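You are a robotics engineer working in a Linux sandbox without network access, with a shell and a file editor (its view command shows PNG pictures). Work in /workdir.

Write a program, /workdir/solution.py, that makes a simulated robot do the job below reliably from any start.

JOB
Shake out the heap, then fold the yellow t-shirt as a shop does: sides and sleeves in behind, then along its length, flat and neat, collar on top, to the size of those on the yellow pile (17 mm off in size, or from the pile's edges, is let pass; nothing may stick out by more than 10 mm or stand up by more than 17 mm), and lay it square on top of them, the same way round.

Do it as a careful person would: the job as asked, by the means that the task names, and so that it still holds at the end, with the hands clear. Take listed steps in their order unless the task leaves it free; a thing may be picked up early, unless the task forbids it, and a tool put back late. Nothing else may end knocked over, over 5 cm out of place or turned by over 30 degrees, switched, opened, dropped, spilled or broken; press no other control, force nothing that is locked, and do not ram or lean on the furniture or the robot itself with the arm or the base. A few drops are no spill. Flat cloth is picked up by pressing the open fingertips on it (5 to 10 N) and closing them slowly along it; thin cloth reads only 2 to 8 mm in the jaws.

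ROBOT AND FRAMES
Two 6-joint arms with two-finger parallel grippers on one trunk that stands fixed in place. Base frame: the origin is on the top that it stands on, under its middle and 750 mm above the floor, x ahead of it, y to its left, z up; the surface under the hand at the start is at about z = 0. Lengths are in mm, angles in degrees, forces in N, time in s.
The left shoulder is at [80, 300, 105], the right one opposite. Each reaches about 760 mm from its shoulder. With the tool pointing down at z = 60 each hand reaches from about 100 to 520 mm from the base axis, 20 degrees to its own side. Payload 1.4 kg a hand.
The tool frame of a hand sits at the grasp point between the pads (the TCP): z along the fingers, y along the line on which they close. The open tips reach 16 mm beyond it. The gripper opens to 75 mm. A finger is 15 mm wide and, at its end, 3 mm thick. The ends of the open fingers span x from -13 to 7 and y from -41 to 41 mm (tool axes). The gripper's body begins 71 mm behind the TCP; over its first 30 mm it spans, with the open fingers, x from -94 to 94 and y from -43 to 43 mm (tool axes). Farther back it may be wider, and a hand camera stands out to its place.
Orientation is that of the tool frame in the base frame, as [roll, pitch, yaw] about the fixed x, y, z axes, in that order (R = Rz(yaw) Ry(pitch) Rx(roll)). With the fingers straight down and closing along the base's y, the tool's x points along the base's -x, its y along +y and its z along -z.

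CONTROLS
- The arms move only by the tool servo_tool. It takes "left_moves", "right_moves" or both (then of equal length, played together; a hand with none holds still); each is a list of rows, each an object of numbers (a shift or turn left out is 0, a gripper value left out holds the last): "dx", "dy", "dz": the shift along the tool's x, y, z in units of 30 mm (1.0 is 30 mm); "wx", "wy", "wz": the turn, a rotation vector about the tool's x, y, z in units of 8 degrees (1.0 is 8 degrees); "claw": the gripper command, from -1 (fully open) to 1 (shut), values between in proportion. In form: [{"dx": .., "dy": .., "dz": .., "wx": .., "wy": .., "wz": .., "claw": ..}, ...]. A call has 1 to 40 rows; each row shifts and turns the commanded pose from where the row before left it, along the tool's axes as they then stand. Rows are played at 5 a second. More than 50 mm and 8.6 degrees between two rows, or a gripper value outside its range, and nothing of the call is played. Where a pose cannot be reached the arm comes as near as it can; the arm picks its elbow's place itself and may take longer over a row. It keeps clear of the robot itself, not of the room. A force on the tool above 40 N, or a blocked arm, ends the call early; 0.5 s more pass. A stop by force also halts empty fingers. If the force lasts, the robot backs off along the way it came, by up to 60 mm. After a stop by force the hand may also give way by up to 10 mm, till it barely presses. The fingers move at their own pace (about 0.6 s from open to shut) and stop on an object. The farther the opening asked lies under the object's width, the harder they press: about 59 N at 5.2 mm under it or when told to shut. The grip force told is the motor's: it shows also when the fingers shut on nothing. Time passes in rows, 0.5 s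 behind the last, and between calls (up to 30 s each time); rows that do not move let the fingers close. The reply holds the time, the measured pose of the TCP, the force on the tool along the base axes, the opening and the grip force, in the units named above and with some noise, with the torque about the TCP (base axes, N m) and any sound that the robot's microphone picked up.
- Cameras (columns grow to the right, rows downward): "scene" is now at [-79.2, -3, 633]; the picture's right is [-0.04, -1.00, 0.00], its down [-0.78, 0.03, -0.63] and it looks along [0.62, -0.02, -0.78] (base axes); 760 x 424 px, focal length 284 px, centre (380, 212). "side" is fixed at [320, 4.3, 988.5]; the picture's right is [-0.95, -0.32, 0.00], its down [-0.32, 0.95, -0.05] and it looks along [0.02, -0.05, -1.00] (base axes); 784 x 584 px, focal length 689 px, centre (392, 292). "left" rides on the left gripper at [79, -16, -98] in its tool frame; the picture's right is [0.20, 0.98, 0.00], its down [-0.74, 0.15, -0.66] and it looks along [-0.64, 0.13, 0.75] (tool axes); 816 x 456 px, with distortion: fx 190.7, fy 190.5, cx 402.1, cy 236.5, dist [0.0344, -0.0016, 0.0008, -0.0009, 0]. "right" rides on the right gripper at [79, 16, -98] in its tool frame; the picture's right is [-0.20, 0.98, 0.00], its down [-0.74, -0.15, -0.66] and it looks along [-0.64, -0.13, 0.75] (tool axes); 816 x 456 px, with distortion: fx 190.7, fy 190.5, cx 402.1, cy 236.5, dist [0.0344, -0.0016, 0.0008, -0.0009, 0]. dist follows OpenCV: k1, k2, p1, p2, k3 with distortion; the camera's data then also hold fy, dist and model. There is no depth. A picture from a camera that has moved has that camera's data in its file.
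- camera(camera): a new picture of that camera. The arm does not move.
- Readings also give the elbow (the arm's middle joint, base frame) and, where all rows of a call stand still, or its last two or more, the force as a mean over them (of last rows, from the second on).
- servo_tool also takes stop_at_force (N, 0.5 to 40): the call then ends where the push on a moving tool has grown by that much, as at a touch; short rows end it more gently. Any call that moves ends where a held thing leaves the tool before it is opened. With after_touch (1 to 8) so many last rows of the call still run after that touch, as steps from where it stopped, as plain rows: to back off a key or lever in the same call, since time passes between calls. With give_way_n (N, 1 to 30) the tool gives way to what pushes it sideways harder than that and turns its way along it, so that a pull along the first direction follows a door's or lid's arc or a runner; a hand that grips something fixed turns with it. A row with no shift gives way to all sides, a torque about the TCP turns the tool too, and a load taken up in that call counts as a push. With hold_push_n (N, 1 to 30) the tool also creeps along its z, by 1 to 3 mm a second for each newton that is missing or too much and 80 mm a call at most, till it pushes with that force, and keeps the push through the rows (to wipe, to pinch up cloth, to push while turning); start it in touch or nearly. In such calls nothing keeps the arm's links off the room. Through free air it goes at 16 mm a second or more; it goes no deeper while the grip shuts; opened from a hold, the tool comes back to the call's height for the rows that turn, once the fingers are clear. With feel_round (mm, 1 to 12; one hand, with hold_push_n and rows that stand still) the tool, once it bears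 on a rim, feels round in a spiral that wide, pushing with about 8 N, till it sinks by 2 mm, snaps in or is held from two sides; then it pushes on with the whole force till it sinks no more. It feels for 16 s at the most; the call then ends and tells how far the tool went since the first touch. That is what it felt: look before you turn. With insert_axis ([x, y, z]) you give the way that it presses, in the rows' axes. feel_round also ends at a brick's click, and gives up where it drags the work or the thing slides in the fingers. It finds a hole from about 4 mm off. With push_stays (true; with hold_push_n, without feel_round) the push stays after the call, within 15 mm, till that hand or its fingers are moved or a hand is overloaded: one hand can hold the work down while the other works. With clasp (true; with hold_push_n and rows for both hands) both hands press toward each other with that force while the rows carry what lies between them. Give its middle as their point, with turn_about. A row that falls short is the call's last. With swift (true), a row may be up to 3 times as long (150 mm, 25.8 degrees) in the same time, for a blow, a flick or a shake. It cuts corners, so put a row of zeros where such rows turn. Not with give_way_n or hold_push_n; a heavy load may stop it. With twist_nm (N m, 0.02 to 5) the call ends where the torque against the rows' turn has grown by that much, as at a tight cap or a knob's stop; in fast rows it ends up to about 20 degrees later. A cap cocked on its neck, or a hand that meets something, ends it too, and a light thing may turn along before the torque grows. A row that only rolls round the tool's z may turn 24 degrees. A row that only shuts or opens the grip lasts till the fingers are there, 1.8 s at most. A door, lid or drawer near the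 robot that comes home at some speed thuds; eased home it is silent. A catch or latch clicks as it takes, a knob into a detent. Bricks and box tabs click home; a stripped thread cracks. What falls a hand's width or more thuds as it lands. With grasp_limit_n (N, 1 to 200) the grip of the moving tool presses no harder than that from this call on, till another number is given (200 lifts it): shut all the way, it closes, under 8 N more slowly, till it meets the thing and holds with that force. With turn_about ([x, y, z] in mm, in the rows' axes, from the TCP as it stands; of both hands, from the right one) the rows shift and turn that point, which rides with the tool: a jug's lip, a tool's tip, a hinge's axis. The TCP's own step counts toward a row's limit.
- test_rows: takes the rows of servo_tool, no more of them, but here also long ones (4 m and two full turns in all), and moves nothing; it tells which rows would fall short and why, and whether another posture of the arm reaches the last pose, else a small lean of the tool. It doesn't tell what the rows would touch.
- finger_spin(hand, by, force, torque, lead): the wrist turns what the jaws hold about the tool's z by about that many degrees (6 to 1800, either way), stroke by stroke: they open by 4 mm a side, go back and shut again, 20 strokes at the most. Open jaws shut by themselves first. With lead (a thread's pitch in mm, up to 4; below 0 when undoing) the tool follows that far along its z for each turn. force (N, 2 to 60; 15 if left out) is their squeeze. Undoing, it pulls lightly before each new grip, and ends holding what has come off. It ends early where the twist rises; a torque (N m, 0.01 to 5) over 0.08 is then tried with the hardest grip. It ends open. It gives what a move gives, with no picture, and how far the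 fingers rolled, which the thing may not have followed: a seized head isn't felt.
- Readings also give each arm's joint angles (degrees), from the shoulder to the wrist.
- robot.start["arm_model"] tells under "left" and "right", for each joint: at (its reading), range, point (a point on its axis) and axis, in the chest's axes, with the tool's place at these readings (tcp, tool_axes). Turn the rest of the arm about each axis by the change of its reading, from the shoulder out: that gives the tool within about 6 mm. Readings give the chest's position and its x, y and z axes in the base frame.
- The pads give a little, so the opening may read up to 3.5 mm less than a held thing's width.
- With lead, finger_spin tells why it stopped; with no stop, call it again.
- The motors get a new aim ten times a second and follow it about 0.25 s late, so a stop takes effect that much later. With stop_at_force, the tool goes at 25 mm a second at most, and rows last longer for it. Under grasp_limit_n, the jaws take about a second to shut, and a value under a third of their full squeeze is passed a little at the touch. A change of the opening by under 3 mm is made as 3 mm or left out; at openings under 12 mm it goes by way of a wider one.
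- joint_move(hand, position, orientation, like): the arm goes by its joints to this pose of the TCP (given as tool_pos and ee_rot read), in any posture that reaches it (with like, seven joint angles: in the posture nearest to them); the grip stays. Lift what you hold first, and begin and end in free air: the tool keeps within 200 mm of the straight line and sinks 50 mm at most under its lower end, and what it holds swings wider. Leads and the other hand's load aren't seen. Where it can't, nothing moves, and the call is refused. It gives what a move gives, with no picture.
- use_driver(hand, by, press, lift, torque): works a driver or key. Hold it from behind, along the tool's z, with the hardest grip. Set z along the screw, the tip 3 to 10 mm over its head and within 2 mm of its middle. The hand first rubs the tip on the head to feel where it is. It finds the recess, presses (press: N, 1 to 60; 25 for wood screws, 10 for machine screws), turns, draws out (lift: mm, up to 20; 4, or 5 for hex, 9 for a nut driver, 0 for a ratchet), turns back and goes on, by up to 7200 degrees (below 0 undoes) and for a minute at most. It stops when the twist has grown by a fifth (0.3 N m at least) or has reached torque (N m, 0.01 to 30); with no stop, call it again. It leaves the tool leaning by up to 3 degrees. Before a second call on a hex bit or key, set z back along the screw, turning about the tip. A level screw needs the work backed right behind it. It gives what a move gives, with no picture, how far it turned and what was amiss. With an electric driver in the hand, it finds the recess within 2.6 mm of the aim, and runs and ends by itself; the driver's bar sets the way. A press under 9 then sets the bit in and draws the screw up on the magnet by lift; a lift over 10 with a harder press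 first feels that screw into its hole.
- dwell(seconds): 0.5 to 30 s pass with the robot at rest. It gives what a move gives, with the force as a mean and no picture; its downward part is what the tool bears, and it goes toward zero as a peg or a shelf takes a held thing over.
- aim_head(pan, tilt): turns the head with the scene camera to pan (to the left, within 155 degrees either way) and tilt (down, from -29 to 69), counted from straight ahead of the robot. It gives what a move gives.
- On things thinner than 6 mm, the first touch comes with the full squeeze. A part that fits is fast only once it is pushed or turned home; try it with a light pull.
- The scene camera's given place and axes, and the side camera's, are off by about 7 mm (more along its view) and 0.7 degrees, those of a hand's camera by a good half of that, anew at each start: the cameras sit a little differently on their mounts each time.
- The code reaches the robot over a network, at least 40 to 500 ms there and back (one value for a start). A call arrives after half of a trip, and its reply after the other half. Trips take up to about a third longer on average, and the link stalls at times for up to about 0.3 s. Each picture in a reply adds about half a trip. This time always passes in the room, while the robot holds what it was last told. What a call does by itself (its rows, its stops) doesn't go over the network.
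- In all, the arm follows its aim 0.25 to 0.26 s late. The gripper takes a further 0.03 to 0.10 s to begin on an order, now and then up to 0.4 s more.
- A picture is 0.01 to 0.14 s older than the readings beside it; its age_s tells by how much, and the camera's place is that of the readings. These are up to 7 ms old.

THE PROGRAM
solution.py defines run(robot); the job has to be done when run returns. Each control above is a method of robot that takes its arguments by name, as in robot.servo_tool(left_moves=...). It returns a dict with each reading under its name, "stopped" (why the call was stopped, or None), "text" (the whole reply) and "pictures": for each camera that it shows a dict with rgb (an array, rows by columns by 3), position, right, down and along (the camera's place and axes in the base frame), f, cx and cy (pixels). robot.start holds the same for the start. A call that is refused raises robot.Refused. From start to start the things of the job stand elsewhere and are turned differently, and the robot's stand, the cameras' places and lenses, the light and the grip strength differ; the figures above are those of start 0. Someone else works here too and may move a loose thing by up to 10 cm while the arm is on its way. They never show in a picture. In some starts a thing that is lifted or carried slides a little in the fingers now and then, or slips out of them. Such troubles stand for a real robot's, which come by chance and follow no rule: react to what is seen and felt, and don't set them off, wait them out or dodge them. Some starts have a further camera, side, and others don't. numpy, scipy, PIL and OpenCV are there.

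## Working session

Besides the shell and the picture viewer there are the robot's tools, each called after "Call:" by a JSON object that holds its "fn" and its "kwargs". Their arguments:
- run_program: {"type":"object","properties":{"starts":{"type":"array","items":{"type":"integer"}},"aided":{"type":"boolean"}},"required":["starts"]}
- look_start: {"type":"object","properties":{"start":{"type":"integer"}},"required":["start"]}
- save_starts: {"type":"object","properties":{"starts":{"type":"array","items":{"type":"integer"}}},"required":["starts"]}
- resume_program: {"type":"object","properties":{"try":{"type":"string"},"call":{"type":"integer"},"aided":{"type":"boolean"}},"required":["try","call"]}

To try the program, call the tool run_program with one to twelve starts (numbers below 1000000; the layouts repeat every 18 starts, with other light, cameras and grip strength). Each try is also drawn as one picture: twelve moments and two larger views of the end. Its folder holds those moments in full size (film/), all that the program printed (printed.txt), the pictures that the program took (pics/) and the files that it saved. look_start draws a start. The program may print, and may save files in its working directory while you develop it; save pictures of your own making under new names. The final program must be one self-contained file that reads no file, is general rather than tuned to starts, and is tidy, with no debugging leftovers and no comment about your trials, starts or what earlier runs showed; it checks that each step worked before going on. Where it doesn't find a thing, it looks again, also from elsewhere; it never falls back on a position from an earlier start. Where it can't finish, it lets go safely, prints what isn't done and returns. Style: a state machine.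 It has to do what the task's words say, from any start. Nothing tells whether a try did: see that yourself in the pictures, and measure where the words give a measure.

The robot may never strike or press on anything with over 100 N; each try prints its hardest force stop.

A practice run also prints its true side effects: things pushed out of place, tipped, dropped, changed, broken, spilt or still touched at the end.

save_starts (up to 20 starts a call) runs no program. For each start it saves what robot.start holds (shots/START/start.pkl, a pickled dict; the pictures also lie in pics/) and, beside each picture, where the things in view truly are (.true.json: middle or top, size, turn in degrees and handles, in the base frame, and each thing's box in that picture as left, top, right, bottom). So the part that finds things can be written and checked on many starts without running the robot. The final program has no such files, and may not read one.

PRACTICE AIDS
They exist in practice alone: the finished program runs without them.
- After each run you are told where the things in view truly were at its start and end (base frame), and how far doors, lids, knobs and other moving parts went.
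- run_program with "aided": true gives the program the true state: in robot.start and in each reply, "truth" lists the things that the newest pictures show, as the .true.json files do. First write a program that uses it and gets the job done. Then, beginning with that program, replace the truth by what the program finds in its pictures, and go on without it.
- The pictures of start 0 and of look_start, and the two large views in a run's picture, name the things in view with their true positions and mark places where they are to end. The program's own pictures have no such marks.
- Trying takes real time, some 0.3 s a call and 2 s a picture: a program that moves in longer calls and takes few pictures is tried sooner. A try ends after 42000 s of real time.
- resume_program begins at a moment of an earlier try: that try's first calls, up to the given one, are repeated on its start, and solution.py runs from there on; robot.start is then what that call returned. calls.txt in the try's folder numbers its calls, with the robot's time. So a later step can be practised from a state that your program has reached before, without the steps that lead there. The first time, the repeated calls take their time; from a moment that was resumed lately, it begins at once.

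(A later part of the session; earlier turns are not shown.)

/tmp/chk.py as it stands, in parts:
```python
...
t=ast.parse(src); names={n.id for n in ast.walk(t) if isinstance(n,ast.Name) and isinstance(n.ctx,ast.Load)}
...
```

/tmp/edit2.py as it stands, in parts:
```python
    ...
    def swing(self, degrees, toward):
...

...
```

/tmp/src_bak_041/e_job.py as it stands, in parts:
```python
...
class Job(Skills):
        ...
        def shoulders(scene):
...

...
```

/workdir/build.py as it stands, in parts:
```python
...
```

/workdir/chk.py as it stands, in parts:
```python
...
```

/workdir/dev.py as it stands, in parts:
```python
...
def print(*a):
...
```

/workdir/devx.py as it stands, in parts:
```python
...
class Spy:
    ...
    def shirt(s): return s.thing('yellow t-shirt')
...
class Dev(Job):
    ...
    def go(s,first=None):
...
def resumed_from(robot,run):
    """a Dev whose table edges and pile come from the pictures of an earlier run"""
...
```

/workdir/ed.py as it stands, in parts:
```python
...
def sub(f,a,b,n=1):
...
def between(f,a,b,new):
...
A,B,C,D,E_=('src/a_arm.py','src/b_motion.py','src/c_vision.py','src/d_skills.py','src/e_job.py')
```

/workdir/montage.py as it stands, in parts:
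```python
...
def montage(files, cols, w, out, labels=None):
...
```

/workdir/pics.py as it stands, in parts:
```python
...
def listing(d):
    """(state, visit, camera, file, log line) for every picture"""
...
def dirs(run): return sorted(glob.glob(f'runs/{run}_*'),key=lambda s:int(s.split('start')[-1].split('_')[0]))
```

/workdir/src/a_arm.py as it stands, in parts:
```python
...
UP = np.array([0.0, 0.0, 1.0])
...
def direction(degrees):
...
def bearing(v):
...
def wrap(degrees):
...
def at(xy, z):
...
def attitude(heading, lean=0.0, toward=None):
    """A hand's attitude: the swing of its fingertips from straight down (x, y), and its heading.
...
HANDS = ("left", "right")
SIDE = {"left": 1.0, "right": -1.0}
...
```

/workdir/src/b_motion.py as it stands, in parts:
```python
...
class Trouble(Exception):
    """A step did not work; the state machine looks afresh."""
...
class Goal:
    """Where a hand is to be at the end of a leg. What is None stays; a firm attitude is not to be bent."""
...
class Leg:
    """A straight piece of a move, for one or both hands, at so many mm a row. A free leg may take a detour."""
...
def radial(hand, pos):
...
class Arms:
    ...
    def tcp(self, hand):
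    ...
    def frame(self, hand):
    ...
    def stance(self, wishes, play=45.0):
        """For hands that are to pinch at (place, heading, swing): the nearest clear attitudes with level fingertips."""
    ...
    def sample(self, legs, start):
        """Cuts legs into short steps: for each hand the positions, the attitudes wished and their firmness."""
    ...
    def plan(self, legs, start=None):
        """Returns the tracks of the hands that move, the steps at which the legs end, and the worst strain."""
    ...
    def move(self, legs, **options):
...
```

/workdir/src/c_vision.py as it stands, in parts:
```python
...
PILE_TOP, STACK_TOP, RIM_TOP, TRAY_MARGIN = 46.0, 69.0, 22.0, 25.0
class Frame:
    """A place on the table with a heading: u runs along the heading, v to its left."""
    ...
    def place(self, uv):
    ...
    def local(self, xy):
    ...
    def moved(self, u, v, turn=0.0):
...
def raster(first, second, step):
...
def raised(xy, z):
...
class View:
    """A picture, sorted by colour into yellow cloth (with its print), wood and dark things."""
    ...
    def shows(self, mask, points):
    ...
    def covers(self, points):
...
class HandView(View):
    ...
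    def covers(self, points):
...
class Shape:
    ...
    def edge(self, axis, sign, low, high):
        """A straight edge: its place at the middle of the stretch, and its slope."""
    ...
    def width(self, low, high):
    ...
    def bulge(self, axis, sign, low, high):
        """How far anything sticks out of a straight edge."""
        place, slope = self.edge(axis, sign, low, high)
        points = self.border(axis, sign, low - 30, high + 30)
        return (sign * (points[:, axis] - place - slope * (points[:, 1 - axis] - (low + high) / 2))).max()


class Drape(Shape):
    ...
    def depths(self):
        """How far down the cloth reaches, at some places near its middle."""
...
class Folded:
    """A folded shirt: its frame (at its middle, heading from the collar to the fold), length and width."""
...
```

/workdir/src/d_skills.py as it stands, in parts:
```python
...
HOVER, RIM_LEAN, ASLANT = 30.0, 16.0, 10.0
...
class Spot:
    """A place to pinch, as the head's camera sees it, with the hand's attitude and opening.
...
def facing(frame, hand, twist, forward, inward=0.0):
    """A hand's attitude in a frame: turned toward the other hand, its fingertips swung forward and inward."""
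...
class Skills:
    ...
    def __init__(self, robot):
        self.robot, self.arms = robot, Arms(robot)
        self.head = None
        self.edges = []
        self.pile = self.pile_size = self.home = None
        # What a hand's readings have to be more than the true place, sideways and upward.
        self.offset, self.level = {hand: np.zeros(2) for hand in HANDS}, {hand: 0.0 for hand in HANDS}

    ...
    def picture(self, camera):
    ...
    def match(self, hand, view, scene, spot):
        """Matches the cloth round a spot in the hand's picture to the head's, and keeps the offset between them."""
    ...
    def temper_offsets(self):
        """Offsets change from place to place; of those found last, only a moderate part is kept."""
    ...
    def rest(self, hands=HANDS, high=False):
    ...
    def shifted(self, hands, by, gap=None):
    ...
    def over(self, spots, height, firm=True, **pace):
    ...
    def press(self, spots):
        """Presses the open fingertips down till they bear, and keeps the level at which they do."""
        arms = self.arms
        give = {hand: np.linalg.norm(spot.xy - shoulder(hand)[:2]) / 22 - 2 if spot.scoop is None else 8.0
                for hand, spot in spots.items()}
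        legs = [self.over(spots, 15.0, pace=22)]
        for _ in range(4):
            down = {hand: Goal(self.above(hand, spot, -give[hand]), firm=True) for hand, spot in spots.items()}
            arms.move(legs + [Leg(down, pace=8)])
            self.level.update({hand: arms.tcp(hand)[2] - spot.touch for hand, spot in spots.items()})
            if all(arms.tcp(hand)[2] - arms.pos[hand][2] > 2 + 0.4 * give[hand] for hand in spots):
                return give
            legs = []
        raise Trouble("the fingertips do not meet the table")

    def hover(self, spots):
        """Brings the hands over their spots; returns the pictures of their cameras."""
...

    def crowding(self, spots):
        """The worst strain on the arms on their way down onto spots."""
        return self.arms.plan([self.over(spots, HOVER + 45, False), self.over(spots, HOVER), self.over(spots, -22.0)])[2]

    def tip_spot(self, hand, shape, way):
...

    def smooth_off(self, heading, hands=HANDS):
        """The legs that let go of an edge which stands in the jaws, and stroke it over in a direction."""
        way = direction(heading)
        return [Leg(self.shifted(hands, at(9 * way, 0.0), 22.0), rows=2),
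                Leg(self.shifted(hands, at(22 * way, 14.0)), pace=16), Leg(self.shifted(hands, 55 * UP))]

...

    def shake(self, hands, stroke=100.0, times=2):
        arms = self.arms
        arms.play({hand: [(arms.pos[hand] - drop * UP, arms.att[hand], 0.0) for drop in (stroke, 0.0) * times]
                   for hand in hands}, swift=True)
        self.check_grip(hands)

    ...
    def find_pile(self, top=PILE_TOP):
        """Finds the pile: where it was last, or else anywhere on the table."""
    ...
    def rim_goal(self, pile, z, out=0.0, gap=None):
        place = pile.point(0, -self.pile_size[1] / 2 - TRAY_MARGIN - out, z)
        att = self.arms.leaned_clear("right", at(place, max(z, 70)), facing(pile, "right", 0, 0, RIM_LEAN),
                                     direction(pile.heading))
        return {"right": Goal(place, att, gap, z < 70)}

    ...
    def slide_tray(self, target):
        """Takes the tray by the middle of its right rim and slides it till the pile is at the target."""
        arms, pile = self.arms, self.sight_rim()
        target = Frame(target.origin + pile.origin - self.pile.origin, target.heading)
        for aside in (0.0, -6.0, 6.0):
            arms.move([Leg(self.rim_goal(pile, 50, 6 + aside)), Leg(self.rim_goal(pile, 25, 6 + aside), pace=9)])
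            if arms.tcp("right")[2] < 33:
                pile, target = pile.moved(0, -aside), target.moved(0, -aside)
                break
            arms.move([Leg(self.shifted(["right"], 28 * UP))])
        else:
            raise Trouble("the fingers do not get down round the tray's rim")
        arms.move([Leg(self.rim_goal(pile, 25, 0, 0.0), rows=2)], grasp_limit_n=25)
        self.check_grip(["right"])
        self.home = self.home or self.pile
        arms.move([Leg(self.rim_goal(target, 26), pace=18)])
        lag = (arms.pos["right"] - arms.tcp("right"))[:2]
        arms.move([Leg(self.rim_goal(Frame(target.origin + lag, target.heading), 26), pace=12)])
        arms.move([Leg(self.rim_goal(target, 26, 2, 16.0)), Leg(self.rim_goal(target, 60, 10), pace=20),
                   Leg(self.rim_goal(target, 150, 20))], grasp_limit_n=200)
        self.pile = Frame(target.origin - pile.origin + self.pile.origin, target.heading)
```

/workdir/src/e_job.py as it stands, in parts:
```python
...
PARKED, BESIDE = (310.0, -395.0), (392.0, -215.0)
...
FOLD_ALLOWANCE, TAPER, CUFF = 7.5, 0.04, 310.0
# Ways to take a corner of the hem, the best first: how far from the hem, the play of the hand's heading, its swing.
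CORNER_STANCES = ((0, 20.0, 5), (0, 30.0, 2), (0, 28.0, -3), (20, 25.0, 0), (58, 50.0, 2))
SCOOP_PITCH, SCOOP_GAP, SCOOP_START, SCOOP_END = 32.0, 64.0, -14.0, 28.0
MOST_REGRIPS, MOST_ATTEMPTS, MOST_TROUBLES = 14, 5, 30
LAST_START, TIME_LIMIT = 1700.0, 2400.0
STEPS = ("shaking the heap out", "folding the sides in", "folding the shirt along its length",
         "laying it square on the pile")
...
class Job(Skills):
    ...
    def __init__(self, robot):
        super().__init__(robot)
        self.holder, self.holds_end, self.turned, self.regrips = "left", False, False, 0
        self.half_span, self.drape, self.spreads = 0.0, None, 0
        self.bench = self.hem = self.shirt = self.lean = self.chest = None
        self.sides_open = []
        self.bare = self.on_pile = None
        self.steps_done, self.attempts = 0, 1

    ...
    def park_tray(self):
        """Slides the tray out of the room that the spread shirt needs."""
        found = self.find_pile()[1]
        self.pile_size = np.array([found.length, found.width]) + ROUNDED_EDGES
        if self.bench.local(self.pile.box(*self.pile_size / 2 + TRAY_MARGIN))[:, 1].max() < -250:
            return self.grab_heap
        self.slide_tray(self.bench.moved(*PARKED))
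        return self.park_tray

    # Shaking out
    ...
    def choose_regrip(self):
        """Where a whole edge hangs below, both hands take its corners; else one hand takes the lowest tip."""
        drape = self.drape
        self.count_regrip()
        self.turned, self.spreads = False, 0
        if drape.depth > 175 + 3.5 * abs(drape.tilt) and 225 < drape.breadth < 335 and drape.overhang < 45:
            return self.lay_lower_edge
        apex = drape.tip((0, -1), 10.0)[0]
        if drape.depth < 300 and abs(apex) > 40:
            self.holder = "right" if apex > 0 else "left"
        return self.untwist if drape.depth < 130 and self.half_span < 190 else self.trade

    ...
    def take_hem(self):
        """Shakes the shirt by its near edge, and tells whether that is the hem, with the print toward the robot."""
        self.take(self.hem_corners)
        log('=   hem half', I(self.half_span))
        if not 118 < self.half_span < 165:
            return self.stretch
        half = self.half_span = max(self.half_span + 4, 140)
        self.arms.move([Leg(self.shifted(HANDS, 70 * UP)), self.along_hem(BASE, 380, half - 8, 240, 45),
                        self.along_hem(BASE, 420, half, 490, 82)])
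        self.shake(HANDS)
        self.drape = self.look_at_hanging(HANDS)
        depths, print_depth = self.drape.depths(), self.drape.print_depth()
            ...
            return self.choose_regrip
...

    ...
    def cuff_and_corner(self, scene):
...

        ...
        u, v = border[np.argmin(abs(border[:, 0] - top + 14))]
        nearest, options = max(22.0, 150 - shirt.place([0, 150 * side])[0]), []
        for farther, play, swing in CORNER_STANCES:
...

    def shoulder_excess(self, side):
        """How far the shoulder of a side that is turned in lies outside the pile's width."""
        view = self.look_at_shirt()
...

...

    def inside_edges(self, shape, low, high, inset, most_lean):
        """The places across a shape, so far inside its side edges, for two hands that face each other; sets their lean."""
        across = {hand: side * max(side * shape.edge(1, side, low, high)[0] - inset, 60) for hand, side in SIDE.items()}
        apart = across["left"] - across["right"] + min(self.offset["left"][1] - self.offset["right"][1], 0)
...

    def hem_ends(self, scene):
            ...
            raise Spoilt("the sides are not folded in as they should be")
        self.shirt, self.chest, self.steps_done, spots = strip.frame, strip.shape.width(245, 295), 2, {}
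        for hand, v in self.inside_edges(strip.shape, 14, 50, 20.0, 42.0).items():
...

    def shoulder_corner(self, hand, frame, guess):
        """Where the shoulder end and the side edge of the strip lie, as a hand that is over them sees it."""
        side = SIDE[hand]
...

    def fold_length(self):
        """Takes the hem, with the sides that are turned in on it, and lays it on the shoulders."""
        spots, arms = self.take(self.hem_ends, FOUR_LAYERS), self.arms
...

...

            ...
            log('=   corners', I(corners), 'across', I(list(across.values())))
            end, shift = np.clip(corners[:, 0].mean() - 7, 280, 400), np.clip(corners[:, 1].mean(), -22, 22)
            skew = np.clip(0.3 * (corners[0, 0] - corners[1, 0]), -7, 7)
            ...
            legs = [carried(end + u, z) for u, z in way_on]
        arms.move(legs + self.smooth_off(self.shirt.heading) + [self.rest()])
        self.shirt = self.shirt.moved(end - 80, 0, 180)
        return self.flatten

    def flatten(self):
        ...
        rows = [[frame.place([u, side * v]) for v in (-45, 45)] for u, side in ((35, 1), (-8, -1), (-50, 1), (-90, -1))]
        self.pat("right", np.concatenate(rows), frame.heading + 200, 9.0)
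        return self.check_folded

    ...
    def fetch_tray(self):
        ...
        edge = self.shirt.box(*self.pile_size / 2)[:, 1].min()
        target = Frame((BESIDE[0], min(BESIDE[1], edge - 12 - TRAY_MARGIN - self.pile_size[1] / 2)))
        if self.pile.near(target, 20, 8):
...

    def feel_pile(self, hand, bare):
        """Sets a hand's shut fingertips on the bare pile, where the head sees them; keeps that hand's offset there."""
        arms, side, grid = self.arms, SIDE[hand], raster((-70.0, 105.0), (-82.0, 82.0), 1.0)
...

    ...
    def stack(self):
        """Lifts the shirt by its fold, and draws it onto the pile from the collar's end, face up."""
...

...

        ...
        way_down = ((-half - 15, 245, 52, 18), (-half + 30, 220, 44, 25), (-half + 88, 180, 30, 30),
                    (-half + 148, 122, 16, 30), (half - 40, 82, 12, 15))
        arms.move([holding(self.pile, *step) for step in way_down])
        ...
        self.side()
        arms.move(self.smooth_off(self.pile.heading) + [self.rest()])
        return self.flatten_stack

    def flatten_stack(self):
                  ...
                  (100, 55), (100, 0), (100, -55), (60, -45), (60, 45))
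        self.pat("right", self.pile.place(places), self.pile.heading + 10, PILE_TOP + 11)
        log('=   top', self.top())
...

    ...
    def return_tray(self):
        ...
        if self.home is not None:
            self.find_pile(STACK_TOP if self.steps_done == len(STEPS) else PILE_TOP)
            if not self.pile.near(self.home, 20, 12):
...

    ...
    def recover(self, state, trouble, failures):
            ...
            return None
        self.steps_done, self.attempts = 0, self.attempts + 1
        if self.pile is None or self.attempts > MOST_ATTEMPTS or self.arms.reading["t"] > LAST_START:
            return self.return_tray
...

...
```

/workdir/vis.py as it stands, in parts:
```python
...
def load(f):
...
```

```bash
cd /workdir && cat > /tmp/reg.py <<'E'
import sys; sys.path.insert(0,'/workdir')
from pics import *
import json
for _f in sorted(glob.glob('/workdir/src/[a-c]_*.py')): exec(open(_f).read())
def reframed(frame, before, view):
    step=2.0
    grid = raster((-240.0, 200.0), (-200.0, 200.0), step)
    then, now = (cv2.GaussianBlur(v.sample(v.light, raised(frame.place(grid), RIM_TOP)), (0, 0), 2) for v in (before, view))
    cloth = np.any([v.shows(v.cloth, raised(frame.place(grid), RIM_TOP)) | ~v.covers(raised(frame.place(grid), RIM_TOP)) for v in (before, view)], 0)
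    mask = ~ndimage.binary_dilation(cloth, iterations=6)
    cc, w = cv2.findTransformECC(then, now, np.eye(2, 3, dtype=np.float32), cv2.MOTION_EUCLIDEAN, (3, 60, 1e-5), mask.astype(np.uint8))
    f = lambda uv: (w @ np.append(((np.array(uv) - grid[0, 0]) / step)[::-1], 1))[::-1] * step + grid[0, 0]
    return frame.moved(*f([0, 0]), bearing(f([1, 0]) - f([0, 0]))), cc
def tm(frame,before,view):
    wide = raster((-200.0, -95.0), (-170.0, 170.0), 1.0); near=wide[20:-20,20:-20]
    then, now = (v.sample(v.light, raised(frame.place(g), RIM_TOP)) for v,g in ((before,near), (view,wide)))
    s=cv2.matchTemplate(now,then,cv2.TM_CCOEFF_NORMED); return np.array(np.unravel_index(s.argmax(),s.shape))-20, s.max()
ims=[];lab=[]
for d in dirs(sys.argv[1]):
    n=d.split('start')[-1]
    A=listing(d); f=lambda st,c:[e for e in A if e[0]==st and e[2]==c]
    L=open(d+'/log.txt').read().split('\n'); idx=[k for k,l in enumerate(L) if l.startswith('= check_stack')]
    for i,e in zip(idx,f('check_stack','right')):
        T=[json.loads(x.split('TRUTH ')[1]) for x in L[i:i+7] if 'TRUTH' in x]
        s=T[0]; p=max([t for t in T if t['name'].startswith('folded')],key=lambda t:t['centre'][2]); tp=Frame(p['centre'],p['yaw']-90)
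        vb=View(load([b for b in f('sight_pile','right') if b[1]<e[1]][-1][3])); v=View(load(e[3]))
        fr0=Folded(vb,tp,(PILE_TOP-13,)).frame
        fr,cc=reframed(fr0,vb,v); print(n,np.round(fr0.local(fr.origin),1),round(fr.heading-fr0.heading,1),round(cc,3),tm(fr0,vb,v))
        g=raster((-150,165),(-135,135),0.6)[::-1,::-1]
        px=lambda uv:(int((135-uv[1])/.6),int((165-uv[0])/.6))
        P=raised(fr.place(g),PILE_TOP+12); im=np.clip(np.stack([v.sample(v.picture['rgb'][...,k],P) for k in (2,1,0)],-1)*1.25,0,255).astype(np.uint8).copy()
        cv2.rectangle(im,px((114.5,94.5)),px((-114.5,-94.5)),(255,255,255),1)
        for q in list(tp.local(np.array(s['corners'])))+[tp.local(np.array(s['neck']))]: cv2.circle(im,px(q),4,(255,0,255),-1)
        ims.append(im); lab.append(n)
ims.append(cv2.imread(e[3])); lab.append('raw')
montage(ims,4,450,'v/a.png',lab)
E
python /tmp/reg.py 067
```

```text
216 [ 0.3 -2. ] 0.2 0.981 (array([ 0, -1]), np.float32(0.99568135))
216 [-0.3  0.6] 0.2 0.982 (array([0, 0]), np.float32(0.99010867))
217 [-0. -0.] 0.3 0.989 (array([-1,  1]), np.float32(0.9889925))
217 [-0.4 -0.1] -0.2 0.992 (array([0, 1]), np.float32(0.97672486))
223 [ 0.8 -1.6] 0.1 0.981 (array([0, 1]), np.float32(0.9891289))
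223 [ 1.8 -2. ] -0.1 0.995 (array([ 3, -4]), np.float32(0.9911381))
224 [-0.4 -1.4] -0.1 0.988 (array([0, 2]), np.float32(0.9849578))
224 [ 0.2 -1.1] 0.2 0.984 (array([0, 0]), np.float32(0.98053056))
229 [ 0.6 -2.2] -0.2 0.982 (array([ 2, -2]), np.float32(0.993717))
232 [-0.4 -0.3] -0.2 0.982 (array([0, 0]), np.float32(0.95602304))
233 [-0.7 -1.2] -0.2 0.985 (array([ 0, -2]), np.float32(0.9932346))
```

View /workdir/v/a.png

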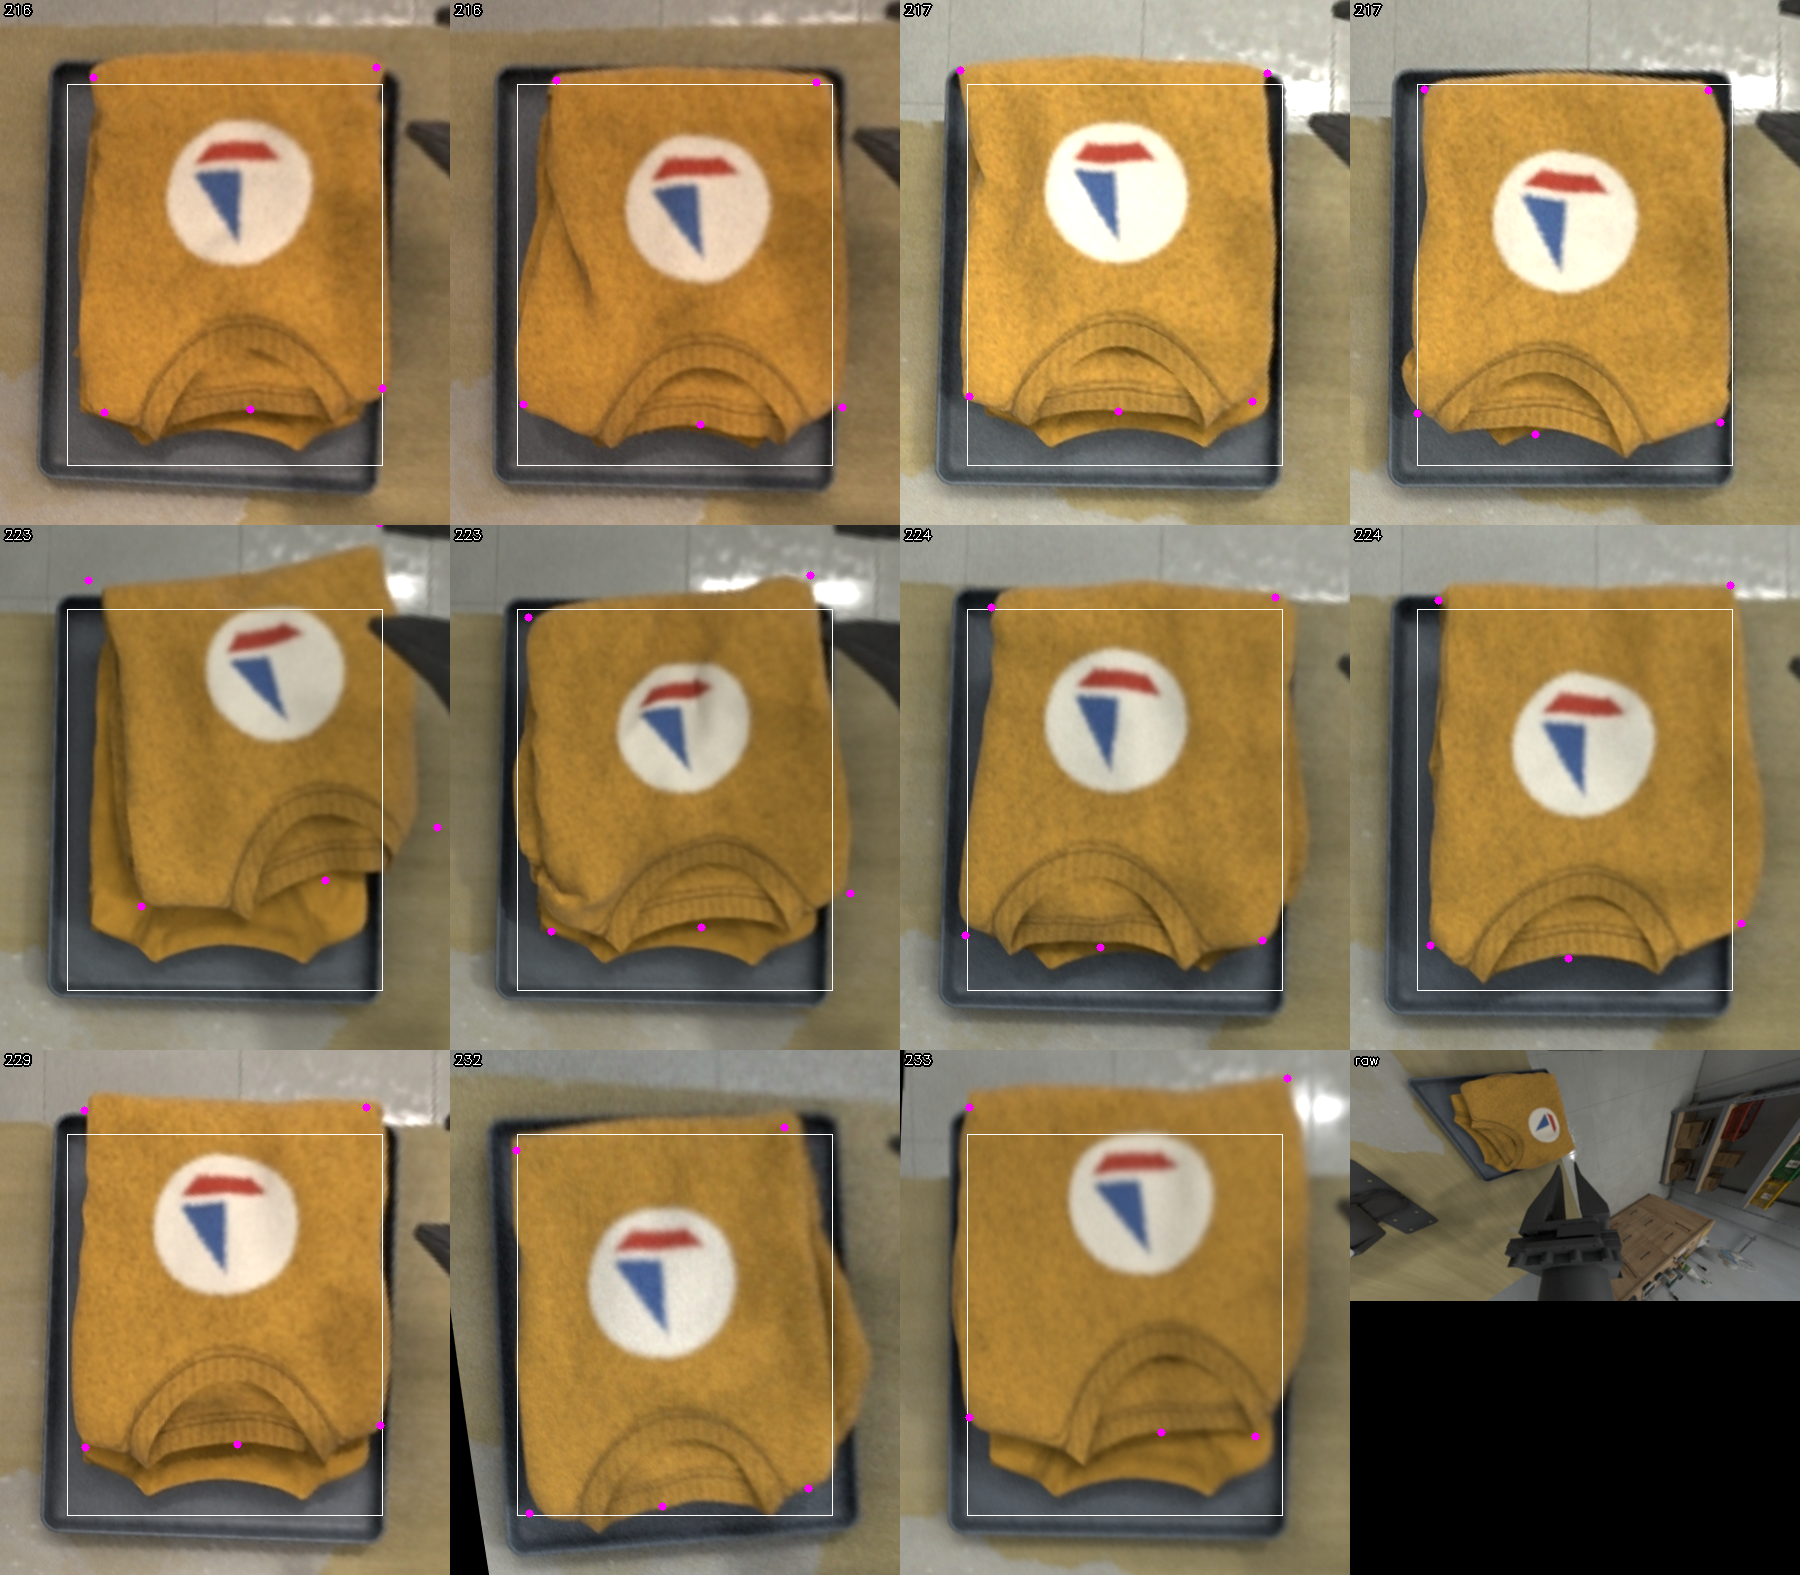

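```bash
cd /workdir && cat > /tmp/e1.py <<'E'
exec(open('/workdir/ed.py').read())
between(D,"    def smooth_off(","    def shake(",'''    def smooth_off(self, heading, hands=HANDS, gap=22.0):
        """The legs that let go of an edge which stands in the jaws, and stroke it over in a direction."""
        way = direction(heading)
        return [Leg({hand: Goal(gap=gap / 2 + 2) for hand in hands}), Leg(self.shifted(hands, at(0.4 * gap * way, 0.0), gap), rows=2),
                Leg(self.shifted(hands, at(22 * way, 14.0)), pace=16), Leg(self.shifted(hands, 55 * UP))]

    def pat(self, places, atts, floor):
        """Pats cloth flat with the open fingertips, which feel for the level at the first of each hand's places."""
        first, *others = [{hand: Spot(place, atts[hand], 44.0, floor=floor) for hand, place in zip(places, pair)}
                          for pair in zip(*places.values())]
        self.arms.move([self.over(first, 60.0, False, free=True)])
        self.press(first)
        legs = [self.over(first, 42.0, False)]
        for spots in others:
            legs += [self.over(spots, 42.0, False), self.over(spots, -7.0, False, pace=25), self.over(spots, 42.0, False)]
        self.arms.move(legs + [self.rest(places)])

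    def pat_flat(self, places, heading, floor):
        self.temper_offsets()
        self.pat({"right": places}, self.arms.stance({"right": (places.mean(0), heading, (0.0, 0.0))}, 20.0), floor)

''')
sub(D,'''    def crowding(self, spots):
        """The worst strain on the arms on their way down onto spots."""
        return self.arms.plan([self.over(spots, HOVER + 45, False), self.over(spots, HOVER), self.over(spots, -22.0)])[2]
''','''    def roomiest(self, options):
        """Of some sets of spots, the first onto which the arms have a clear way down, or else the least crowded."""
        tried = []
        for spots in options:
            way_down = [self.over(spots, HOVER + 45, False), self.over(spots, HOVER), self.over(spots, -22.0)]
            tried.append((self.arms.plan(way_down)[2], spots))
            if tried[-1][0] < 0.7:
                break
        log('=   crowding', [round(t[0], 1) for t in tried])
        return min(tried, key=lambda option: option[0])[1]
''')
sub(D,"        self.pile = self.pile_size = self.home = None\n","        self.pile = self.pile_size = self.home = None\n        self.rim_twist = 0.0\n")
sub(D,'facing(pile, "right", 0, 0, RIM_LEAN),\n                                     direction(pile.heading))','\n                                     facing(pile, "right", self.rim_twist, 0, RIM_LEAN), direction(pile.heading))')
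sub(D,'max(z, 70)), \n','max(z, 70)),\n')
between(D,"        for aside in (0.0, -6.0, 6.0):","        arms.move([Leg(self.rim_goal(pile, 25, 0, 0.0)",'''        for _ in range(4):
            arms.move([Leg(self.rim_goal(pile, 60, 6)), Leg(self.rim_goal(pile, 25, 6), pace=9)])
            if arms.tcp("right")[2] < 32:
                break
            inward = -8 if arms.tcp("right")[2] > 38 else 6
            pile, target = pile.moved(0, inward), target.moved(0, inward)
            arms.move([Leg(self.shifted(["right"], 45 * UP))])
        else:
            raise Trouble("the fingers do not get down round the tray's rim")
''')
s=open(D).read()+'''
    def bring_tray(self, target, turn, top=PILE_TOP):
        """Slides the tray till the pile is seen near the target, and learns by how much the hand turns it too far."""
        for leeway in (1.0, 1.2, 1.5, 1.5):
            if self.pile.near(target, 20 * leeway, turn * leeway):
                return
            self.slide_tray(target)
            self.find_pile(top)
            log('=   tray', I(self.pile.origin - target.origin), I(wrap(self.pile.heading - target.heading)), 'twist', I(self.rim_twist))
            self.rim_twist = np.clip(self.rim_twist - 0.8 * wrap(self.pile.heading - target.heading), -10, 10)
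        raise Trouble("the tray does not get to its place")
'''
open(D,'w').write(s)
sub(E_,'''[:, 1].max() < -250:
            return self.grab_heap
        self.slide_tray(self.bench.moved(*PARKED))
        return self.park_tray
''','''[:, 1].max() > -250:
            self.bring_tray(self.bench.moved(*PARKED), 12)
        return self.grab_heap
''')
between(E_,"        target = Frame((BESIDE[0]","\n    def feel_pile",'''        self.bring_tray(Frame((BESIDE[0], min(BESIDE[1], edge - 12 - TRAY_MARGIN - self.pile_size[1] / 2))), 7)
        return self.sight_pile
''')
between(E_,"            self.find_pile(STACK_TOP if","            self.home = None",'''            top = STACK_TOP if self.steps_done == len(STEPS) else PILE_TOP
            self.find_pile(top)
            self.bring_tray(self.home, 12, top)
''')
sub(E_,"(20, 25.0, 0), (58, 50.0, 2))","(20, 25.0, 0), (25, 30.0, -8), (58, 30.0, -12))")
sub(E_,"SCOOP_PITCH, SCOOP_GAP, SCOOP_START, SCOOP_END =","# Ways to take the hem of the strip: the hands' twist toward each other, and their forward swing.\nHEM_STANCES = ((108, 6.0), (100, 0.0), (100, -10.0))\nSCOOP_PITCH, SCOOP_GAP, SCOOP_START, SCOOP_END =")
between(E_,"        nearest, options = max(22.0","\n    def shoulder_excess",'''        log('=   cuff', I([u, v]))

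        def option(farther, play, swing):
            near = max(22.0, 150 - shirt.place([0, 150 * side])[0]) + farther
            corner = shape.edge(1, side, near - 12, near + 18)[0]
            swings = {at_cuff: 2 * direction(shirt.heading - 90 * side),
                      at_hem: -swing * radial(at_hem, shirt.place([near, corner]))}
            return self.spots(shirt, {at_cuff: (u, v - 8 * side, 0.0), at_hem: (near, corner - 6 * side, 0.0)},
                              30.0, play, swings)

        return self.roomiest(option(*stance) for stance in CORNER_STANCES)
''')
sub(E_,'''most_lean)
        return across
''','''most_lean)
        return {hand: v + SIDE[hand] * max(55 - apart / 2, 0) for hand, v in across.items()}
''')
between(E_,"        self.shirt, self.chest, self.steps_done, spots =","\n    def shoulder_corner",'''        self.shirt, self.chest, self.steps_done = strip.frame, strip.shape.width(245, 295), 2
        heading, places = strip.frame.heading, {}
        for hand, v in self.inside_edges(strip.shape, 14, 50, 20.0, 42.0).items():
            places[hand] = strip.frame.place([strip.shape.edge(0, -1, *sorted([v - 24 * SIDE[hand], v]))[0] + 10, v])

        def option(twist, forward):
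            atts = {hand: attitude(heading - twist * side, self.lean + 2) + attitude(0.0, forward, heading)
                    for hand, side in SIDE.items()}
            return {hand: Spot(places[hand], atts[hand], 38.0, (4.0, 10.0)) for hand in HANDS}

        return self.roomiest(option(*stance) for stance in HEM_STANCES)
''')
sub(E_,"corners[:, 0].mean() - 7,","corners[:, 0].mean() - 15,")
sub(E_,'''        arms.move(legs + self.smooth_off(self.shirt.heading) + [self.rest()])
''','''        arms.move(legs + self.smooth_off(self.shirt.heading))
        creases = {hand: frames[hand].place([(end - u, across[hand] + shift + side * (wider + 10 + TAPER * u))
                                             for u in (45, 22, 115, 92)]) for hand, side in SIDE.items()}
        self.pat(creases, dict(arms.att), 6.0)
''')
sub(E_,'"""Takes the hem, with the sides that are turned in on it, and lays it on the shoulders."""','"""Lays the hem, with the sides that are turned in on it, on the shoulders, and creases the side edges."""')
sub(E_,'self.pat("right", np.concatenate(rows), ','self.pat_flat(np.concatenate(rows), ')
sub(E_,'self.pat("right", self.pile.place(places), ','self.pat_flat(self.pile.place(places), ')
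sub(E_,"(half - 40, 82, 12, 15)","(half - 44, 82, 12, 15)")
sub(E_,"self.smooth_off(self.pile.heading) + ","self.smooth_off(self.pile.heading, gap=48.0) + ")
sub(E_,"if not 118 < self.half_span < 165:","if not 126 < self.half_span < 151:")
sub(E_,"drape.depth < 130 and self.half_span < 190 else","drape.depths().max() < 175 else")
E
cat ed.py; python /tmp/e1.py; python chk.py; grep -h "hang area" runs/067_start*/log.txt | head -3
```

```text
import re
def sub(f,a,b,n=1):
    s=open(f).read(); assert s.count(a)>=1,(f,a); 
    if n==1: assert s.count(a)==1,(f,a,s.count(a))
    open(f,'w').write(s.replace(a,b))
def between(f,a,b,new):
    s=open(f).read(); i=s.index(a); k=s.index(b,i+1); open(f,'w').write(s[:i]+new+s[k:])
A,B,C,D,E_=('src/a_arm.py','src/b_motion.py','src/c_vision.py','src/d_skills.py','src/e_job.py')
undefined {'I', 'log'}
self undefined set()
unused {'_', 'Job', 'run'}
long [932, 1075, 1316, 1391, 1459, 1568]
=   hang area 28k print 0 at None depths [56, 242, 326, 311, 0, 0] half 0 tilt/dep/w/over/mid [40, 248, 90, 41, -192]
=   hang area 28k print 0 at None depths [0, 0, 312, 348, 345, 336] half 0 tilt/dep/w/over/mid [-40, 251, 126, 51, 218]
=   hang area 33k print 0 at None depths [358, 418, 370, 292, 235, 0] half 0 tilt/dep/w/over/mid [-40, 350, 90, 48, 192]
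```

```bash
cd /workdir && cat > /tmp/un2.py <<'E'
import sys,glob,re
rows=[]
for d in sorted(glob.glob('runs/067_start*')+glob.glob('runs/065_start*')):
    seq=[];st=None
    for l in open(d+'/log.txt'):
        m=re.match(r'= (\w+) t=([\d.]+)',l)
        if m:
            st=m[1]
            if st!='choose_regrip': seq.append([st,None])
        m=re.search(r'hang area (\d+)k print (\d+).*depths (\[.*?\]) half (\d+) \S+ (\[.*\])',l)
        if m: seq[-1][1]=(int(m[1]),max(eval(m[3])),int(m[4]),int(m[2])>2000)
    for i,(s,v) in enumerate(seq):
        if s=='stretch' and v and i+1<len(seq) and seq[i+1][0] in('trade','untwist'):
            k=next((k for k in range(i+1,len(seq)-1) if seq[k][0]=='stretch' and seq[k][1]),None)
            if k: rows.append((v,''.join(x[0][0] for x in seq[i+1:k]),seq[k][1],seq[k+1][0]=='lay_lower_edge'))
for r in sorted(rows): print(r)
E
python /tmp/un2.py
```

```text
((10, 48, 214, False), 'thh', (31, 211, 240, False), False)
((12, 57, 139, False), 'uhpghh', (45, 157, 241, False), False)
((16, 108, 201, False), 't', (30, 107, 177, False), False)
((16, 136, 137, False), 'th', (58, 204, 241, False), False)
((19, 66, 212, False), 'thh', (55, 170, 220, False), False)
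((20, 119, 198, False), 't', (36, 120, 152, False), False)
((23, 106, 219, False), 't', (69, 292, 221, False), False)
((23, 126, 161, False), 'uh', (41, 159, 203, False), False)
((23, 175, 121, False), 't', (69, 338, 160, True), False)
((24, 116, 183, False), 'uh', (81, 270, 200, True), False)
((26, 199, 198, False), 't', (60, 224, 242, False), False)
((27, 95, 180, False), 'uh', (47, 188, 199, False), False)
((27, 127, 181, False), 'uhhh', (48, 168, 242, False), False)
((28, 123, 203, False), 't', (12, 57, 139, False), False)
((28, 159, 139, False), 'uhh', (65, 240, 241, False), False)
((29, 116, 181, False), 'uh', (46, 185, 222, False), False)
((30, 107, 177, False), 'uh', (30, 137, 193, False), False)
((30, 137, 193, False), 't', (34, 192, 158, False), False)
((31, 153, 158, False), 'uhh', (61, 229, 202, False), False)
((31, 162, 198, False), 't', (66, 238, 258, True), False)
((33, 146, 220, False), 't', (23, 106, 219, False), False)
((34, 192, 158, False), 't', (28, 123, 203, False), False)
((36, 120, 152, False), 'uhh', (49, 169, 182, False), False)
((36, 134, 161, False), 'uh', (56, 195, 201, True), False)
((36, 143, 232, False), 't', (24, 116, 183, False), False)
((36, 170, 218, False), 't', (75, 342, 140, True), True)
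((36, 193, 139, False), 'uh', (43, 153, 200, False), False)
((39, 155, 201, False), 't', (59, 197, 220, False), False)
((39, 160, 220, False), 't', (55, 298, 161, False), False)
((39, 192, 140, False), 'uhh', (56, 217, 198, False), False)
((40, 204, 223, True), 't', (91, 329, 178, False), False)
((41, 159, 203, False), 't', (69, 283, 140, False), True)
((41, 174, 182, False), 't', (27, 95, 180, False), False)
((43, 153, 200, False), 't', (78, 298, 155, False), True)
((43, 156, 202, False), 't', (26, 199, 198, False), False)
((43, 189, 210, False), 't', (16, 108, 201, False), False)
((43, 195, 200, False), 't', (39, 192, 140, False), False)
((45, 157, 241, False), 't', (84, 315, 200, True), False)
((45, 189, 221, False), 't', (109, 366, 170, True), False)
((46, 157, 202, False), 't', (58, 274, 133, True), False)
((46, 185, 222, False), 't', (46, 157, 202, False), False)
((47, 161, 217, False), 'thhh', (51, 186, 223, False), False)
((47, 188, 199, False), 't', (43, 189, 210, False), False)
((47, 213, 213, False), 't', (33, 146, 220, False), False)
((48, 166, 243, False), 't', (82, 268, 221, False), True)
((48, 168, 242, False), 't', (23, 175, 121, False), False)
((49, 169, 182, False), 't', (36, 193, 139, False), False)
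((49, 228, 201, True), 't', (61, 225, 201, False), True)
((49, 231, 201, False), 't', (45, 165, 160, False), False)
((51, 186, 223, False), 't', (31, 162, 198, False), False)
((52, 204, 203, False), 't', (16, 136, 137, False), False)
((54, 202, 182, False), 't', (29, 116, 181, False), False)
((54, 210, 221, False), 't', (67, 282, 159, False), False)
((54, 221, 221, True), 't', (77, 285, 174, False), True)
((54, 224, 201, False), 't', (93, 302, 200, False), False)
((55, 170, 220, False), 't', (102, 378, 179, True), False)
((55, 298, 161, False), 't', (40, 204, 223, True), False)
((56, 195, 201, True), 't', (66, 241, 199, False), True)
((56, 203, 201, False), 't', (48, 166, 243, False), False)
((56, 215, 258, True), 't', (91, 336, 214, False), True)
((56, 217, 198, False), 't', (23, 127, 140, False), False)
((57, 152, 203, False), 't', (85, 320, 239, False), False)
((57, 257, 181, False), 't', (23, 126, 161, False), False)
((58, 195, 218, False), 't', (39, 155, 201, False), False)
((58, 204, 241, False), 't', (56, 203, 201, False), False)
((58, 229, 219, False), 't', (70, 281, 157, True), True)
((58, 274, 133, True), 't', (54, 210, 221, False), False)
((58, 344, 112, False), 't', (49, 231, 201, False), False)
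((59, 197, 220, False), 't', (47, 213, 213, False), False)
((59, 230, 234, False), 't', (28, 159, 139, False), False)
((60, 205, 242, False), 't', (88, 292, 202, False), True)
((60, 224, 242, False), 't', (87, 279, 222, False), True)
((61, 203, 253, True), 't', (94, 327, 178, False), False)
((61, 219, 252, False), 't', (74, 221, 200, False), False)
((61, 229, 202, False), 't', (67, 234, 221, False), True)
((62, 232, 218, False), 't', (84, 284, 201, False), True)
((63, 237, 239, True), 't', (84, 281, 218, False), True)
((65, 240, 241, False), 't', (36, 134, 161, False), False)
((66, 238, 258, True), 't', (10, 48, 214, False), False)
((66, 246, 240, True), 't', (68, 228, 218, False), True)
((67, 282, 159, False), 't', (49, 228, 201, True), False)
((68, 247, 241, False), 't', (63, 224, 180, False), True)
((69, 292, 221, False), 't', (71, 237, 239, False), True)
((72, 240, 202, False), 't', (63, 237, 239, True), False)
((74, 221, 200, False), 't', (27, 127, 181, False), False)
((80, 277, 242, True), 't', (78, 263, 223, False), True)
((80, 288, 241, True), 't', (74, 298, 201, False), True)
((84, 315, 200, True), 't', (56, 214, 238, False), True)
((85, 320, 239, False), 't', (80, 256, 221, False), True)
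((90, 319, 239, True), 't', (65, 234, 222, False), True)
((91, 329, 178, False), 't', (19, 66, 212, False), False)
((93, 302, 200, False), 't', (59, 224, 198, False), True)
((94, 327, 178, False), 't', (61, 219, 252, False), False)
((102, 378, 179, True), 't', (36, 143, 232, False), False)
((109, 366, 170, True), 't', (68, 247, 241, False), False)
```

```bash
cd /workdir && cat > /tmp/e2.py <<'E'
exec(open('/workdir/ed.py').read())
sub(E_,"drape.depths().max() < 175 else","drape.area < 34000 else")
sub(D,'''        return [Leg({hand: Goal(gap=gap / 2 + 2) for hand in hands}), Leg(self.shifted(hands, at(0.4 * gap * way, 0.0), gap), rows=2),
''','''        return [Leg({hand: Goal(gap=gap / 2 + 2) for hand in hands}),
                Leg(self.shifted(hands, at(0.4 * gap * way, 0.0), gap), rows=2),
''')
sub(C,'''        return (sign * (points[:, axis] - place - slope * (points[:, 1 - axis] - (low + high) / 2))).max()''',
'''        line = place + np.clip(slope, -0.07, 0.07) * (points[:, 1 - axis] - (low + high) / 2)
        return (sign * (points[:, axis] - line)).max()''')
sub(E_,"MOST_REGRIPS, MOST_ATTEMPTS, MOST_TROUBLES = 14, 5, 30\nLAST_START, TIME_LIMIT = 1700.0, 2400.0","MOST_REGRIPS, MOST_TROUBLES = 18, 40\nLAST_START, TIME_LIMIT = 2400.0, 3200.0")
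sub(E_,"self.steps_done, self.attempts = 0, 1","self.steps_done = 0")
sub(E_,"self.steps_done, self.attempts = 0, self.attempts + 1","self.steps_done = 0")
sub(E_,"self.attempts > MOST_ATTEMPTS or ","")
E
python /tmp/e2.py; python chk.py; python build.py /tmp/b.py; (timeout 570 python dry5.py plain > /tmp/d1.txt 2>&1 & timeout 570 python dry5.py slant > /tmp/d2.txt 2>&1; wait); cut -c1-170 /tmp/d1.txt | tail -42; grep -E "TROUBLE|Error" /tmp/d1.txt /tmp/d2.txt | cut -c1-200
```

```text
undefined {'I', 'log'}
self undefined set()
unused {'Job', 'run', '_'}
long [1077, 1318, 1393, 1461, 1570]
1623 lines; longest 124
lay 220 0 340 6.5s
lay 220 20 400 7.1s
lay 190 -24 300 8.1s
hang left 200 15.6s
hang left 320 15.4s
hang left 520 13.0s
  stretch 5.9s
  trade 15.2s
hang right 200 15.6s
hang right 320 15.4s
hang right 520 13.0s
  stretch 5.9s
  trade 13.2s
turn_over 16.5s
spread 12.0s
take [330, -110] 66.0 [[0, 0, -24], [4, -3, 136]] 13.3s
take [330, 0] 0.0 [[0, 0, -90], [0, 0, 90]] 10.3s
take [122, 0] 0.0 [[-3, 4, -60], [7, 7, 45]] 9.9s
side 180 13.7s
side 13.7s
side 220 14.5s
side 14.9s
side 210 14.5s
side 15.1s STRAIN 0.71 [left 47/48 [164, -172, -2, -10, 1, 24] slack 12 body 5] [right 47/48 [465, -199, -3, 37, 17, 22] slack 51 body 189] STRAIN 0.47 [left 47/48 [164, 
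side 210 14.3s STRAIN 0.71 [left 47/48 [465, 199, -3, 36, -19, -24] slack 51 body 190] [right 47/48 [164, 172, -2, -10, -1, -24] slack 12 body 5] STRAIN 0.47 [right 47/48
side 15.3s
len ((3, -20), (0, -10)) 23.5s STRAIN 0.85 [left 30/35 [132, 52, 51, -7, -34, -107] slack 33 body 46] [right 34/35 [131, -58, -1, -7, 39, 109] slack 19 body 16] STRAIN 0.
len ((0, 0), (0, 0)) 23.7s STRAIN 0.67 STRAIN 0.67
len ((-12, -8), (-10, 12)) 23.9s STRAIN 1.04 [left 32/36 [122, 47, 37, -8, -37, -107] slack 28 body 27] [right 35/36 [126, -63, -2, -8, 42, 109] slack 16 body 9] STRAIN 1
len ((5, 10), (5, -10)) 23.5s STRAIN 0.52 [left 28/33 [149, 72, 51, -6, -30, -107] slack 36 body 60] STRAIN 0.52 [left 28/29 [149, 72, 51, -6, -30, -107] slack 36 body 60
flatten 16.0s
slide 10.0s
sight 22.3s
stack 19.2s
pats 24.2s STRAIN 0.50 [right 5/8 [476, -229, 77, 0, 0, 11] slack 3 body 64]
above 6.2s
flatten 15.6s
slide 10.0s
sight 22.3s
stack 19.2s
pats 24.2s STRAIN 0.50 [right 5/8 [476, -229, 77, 0, 0, 11] slack 3 body 64]
above 6.2s
```

```bash
cd /workdir && grep -n "" runs/067_start232/calls.txt | sed -n 104,110p | cut -c1-150; cat > solution.py <<'E'
exec(open('/workdir/devx.py').read())
@guarded
def run(robot):
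    j=resumed_from(robot,'067_start232'); j.limit=1000; j.max_troubles=2; j.shirt=Frame((130,5),5); j.stop_at='return_tray'; j.go('fold_length')
E
```

```text
104:104 202.5 s servo_tool
105:105 202.6 s camera
106:106 208.4 s servo_tool
107:107 208.4 s camera
108:108 208.5 s camera
109:109 214.1 s servo_tool
110:110 214.2 s camera
```

Call:
{"fn": "resume_program", "kwargs": {"try": "067_start232", "call": 106, "aided": true}}

```text
start 232: the program ran to its end; ended at 609 s after 222 calls; force stops 1, the hardest at 40 N; side effects: rs tray was pushed out of place; picture: runs/068_start232/film.png
truly, at the start (base frame, mm): yellow t-shirt middle [390.0, -102.0, 33.0], its own corners (two of the hem, then the upper outer ends) [[402.0, -80.0, 1.0], [402.0, -132.0, 2.0], [437.0, -180.0, 1.0], [334.0, -62.0, 1.0]], the middle of its top edge [397.0, -128.0, 69.0], 18% lying open; folded yellow t-shirt middle [321.0, -454.0, 35.0], turned 114.0 degrees; folded yellow t-shirt middle [318.0, -448.0, 14.0], turned 112.0 degrees; stock tray middle [320.0, -451.0, 11.0], turned 113.0 degrees
truly, at the end (base frame, mm): yellow t-shirt middle [354.0, 18.0, 9.0], its own corners (two of the hem, then the upper outer ends) [[134.0, 2.0, 23.0], [132.0, 22.0, 24.0], [475.0, -18.0, 17.0], [490.0, 47.0, 19.0]], the middle of its top edge [545.0, 33.0, 3.0], 46% lying open; folded yellow t-shirt middle [319.0, -388.0, 35.0], turned 89.0 degrees; folded yellow t-shirt middle [318.0, -384.0, 14.0], turned 89.0 degrees; stock tray middle [318.0, -379.0, 11.0], turned 91.0 degrees
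stack: no clear way for the arm
```

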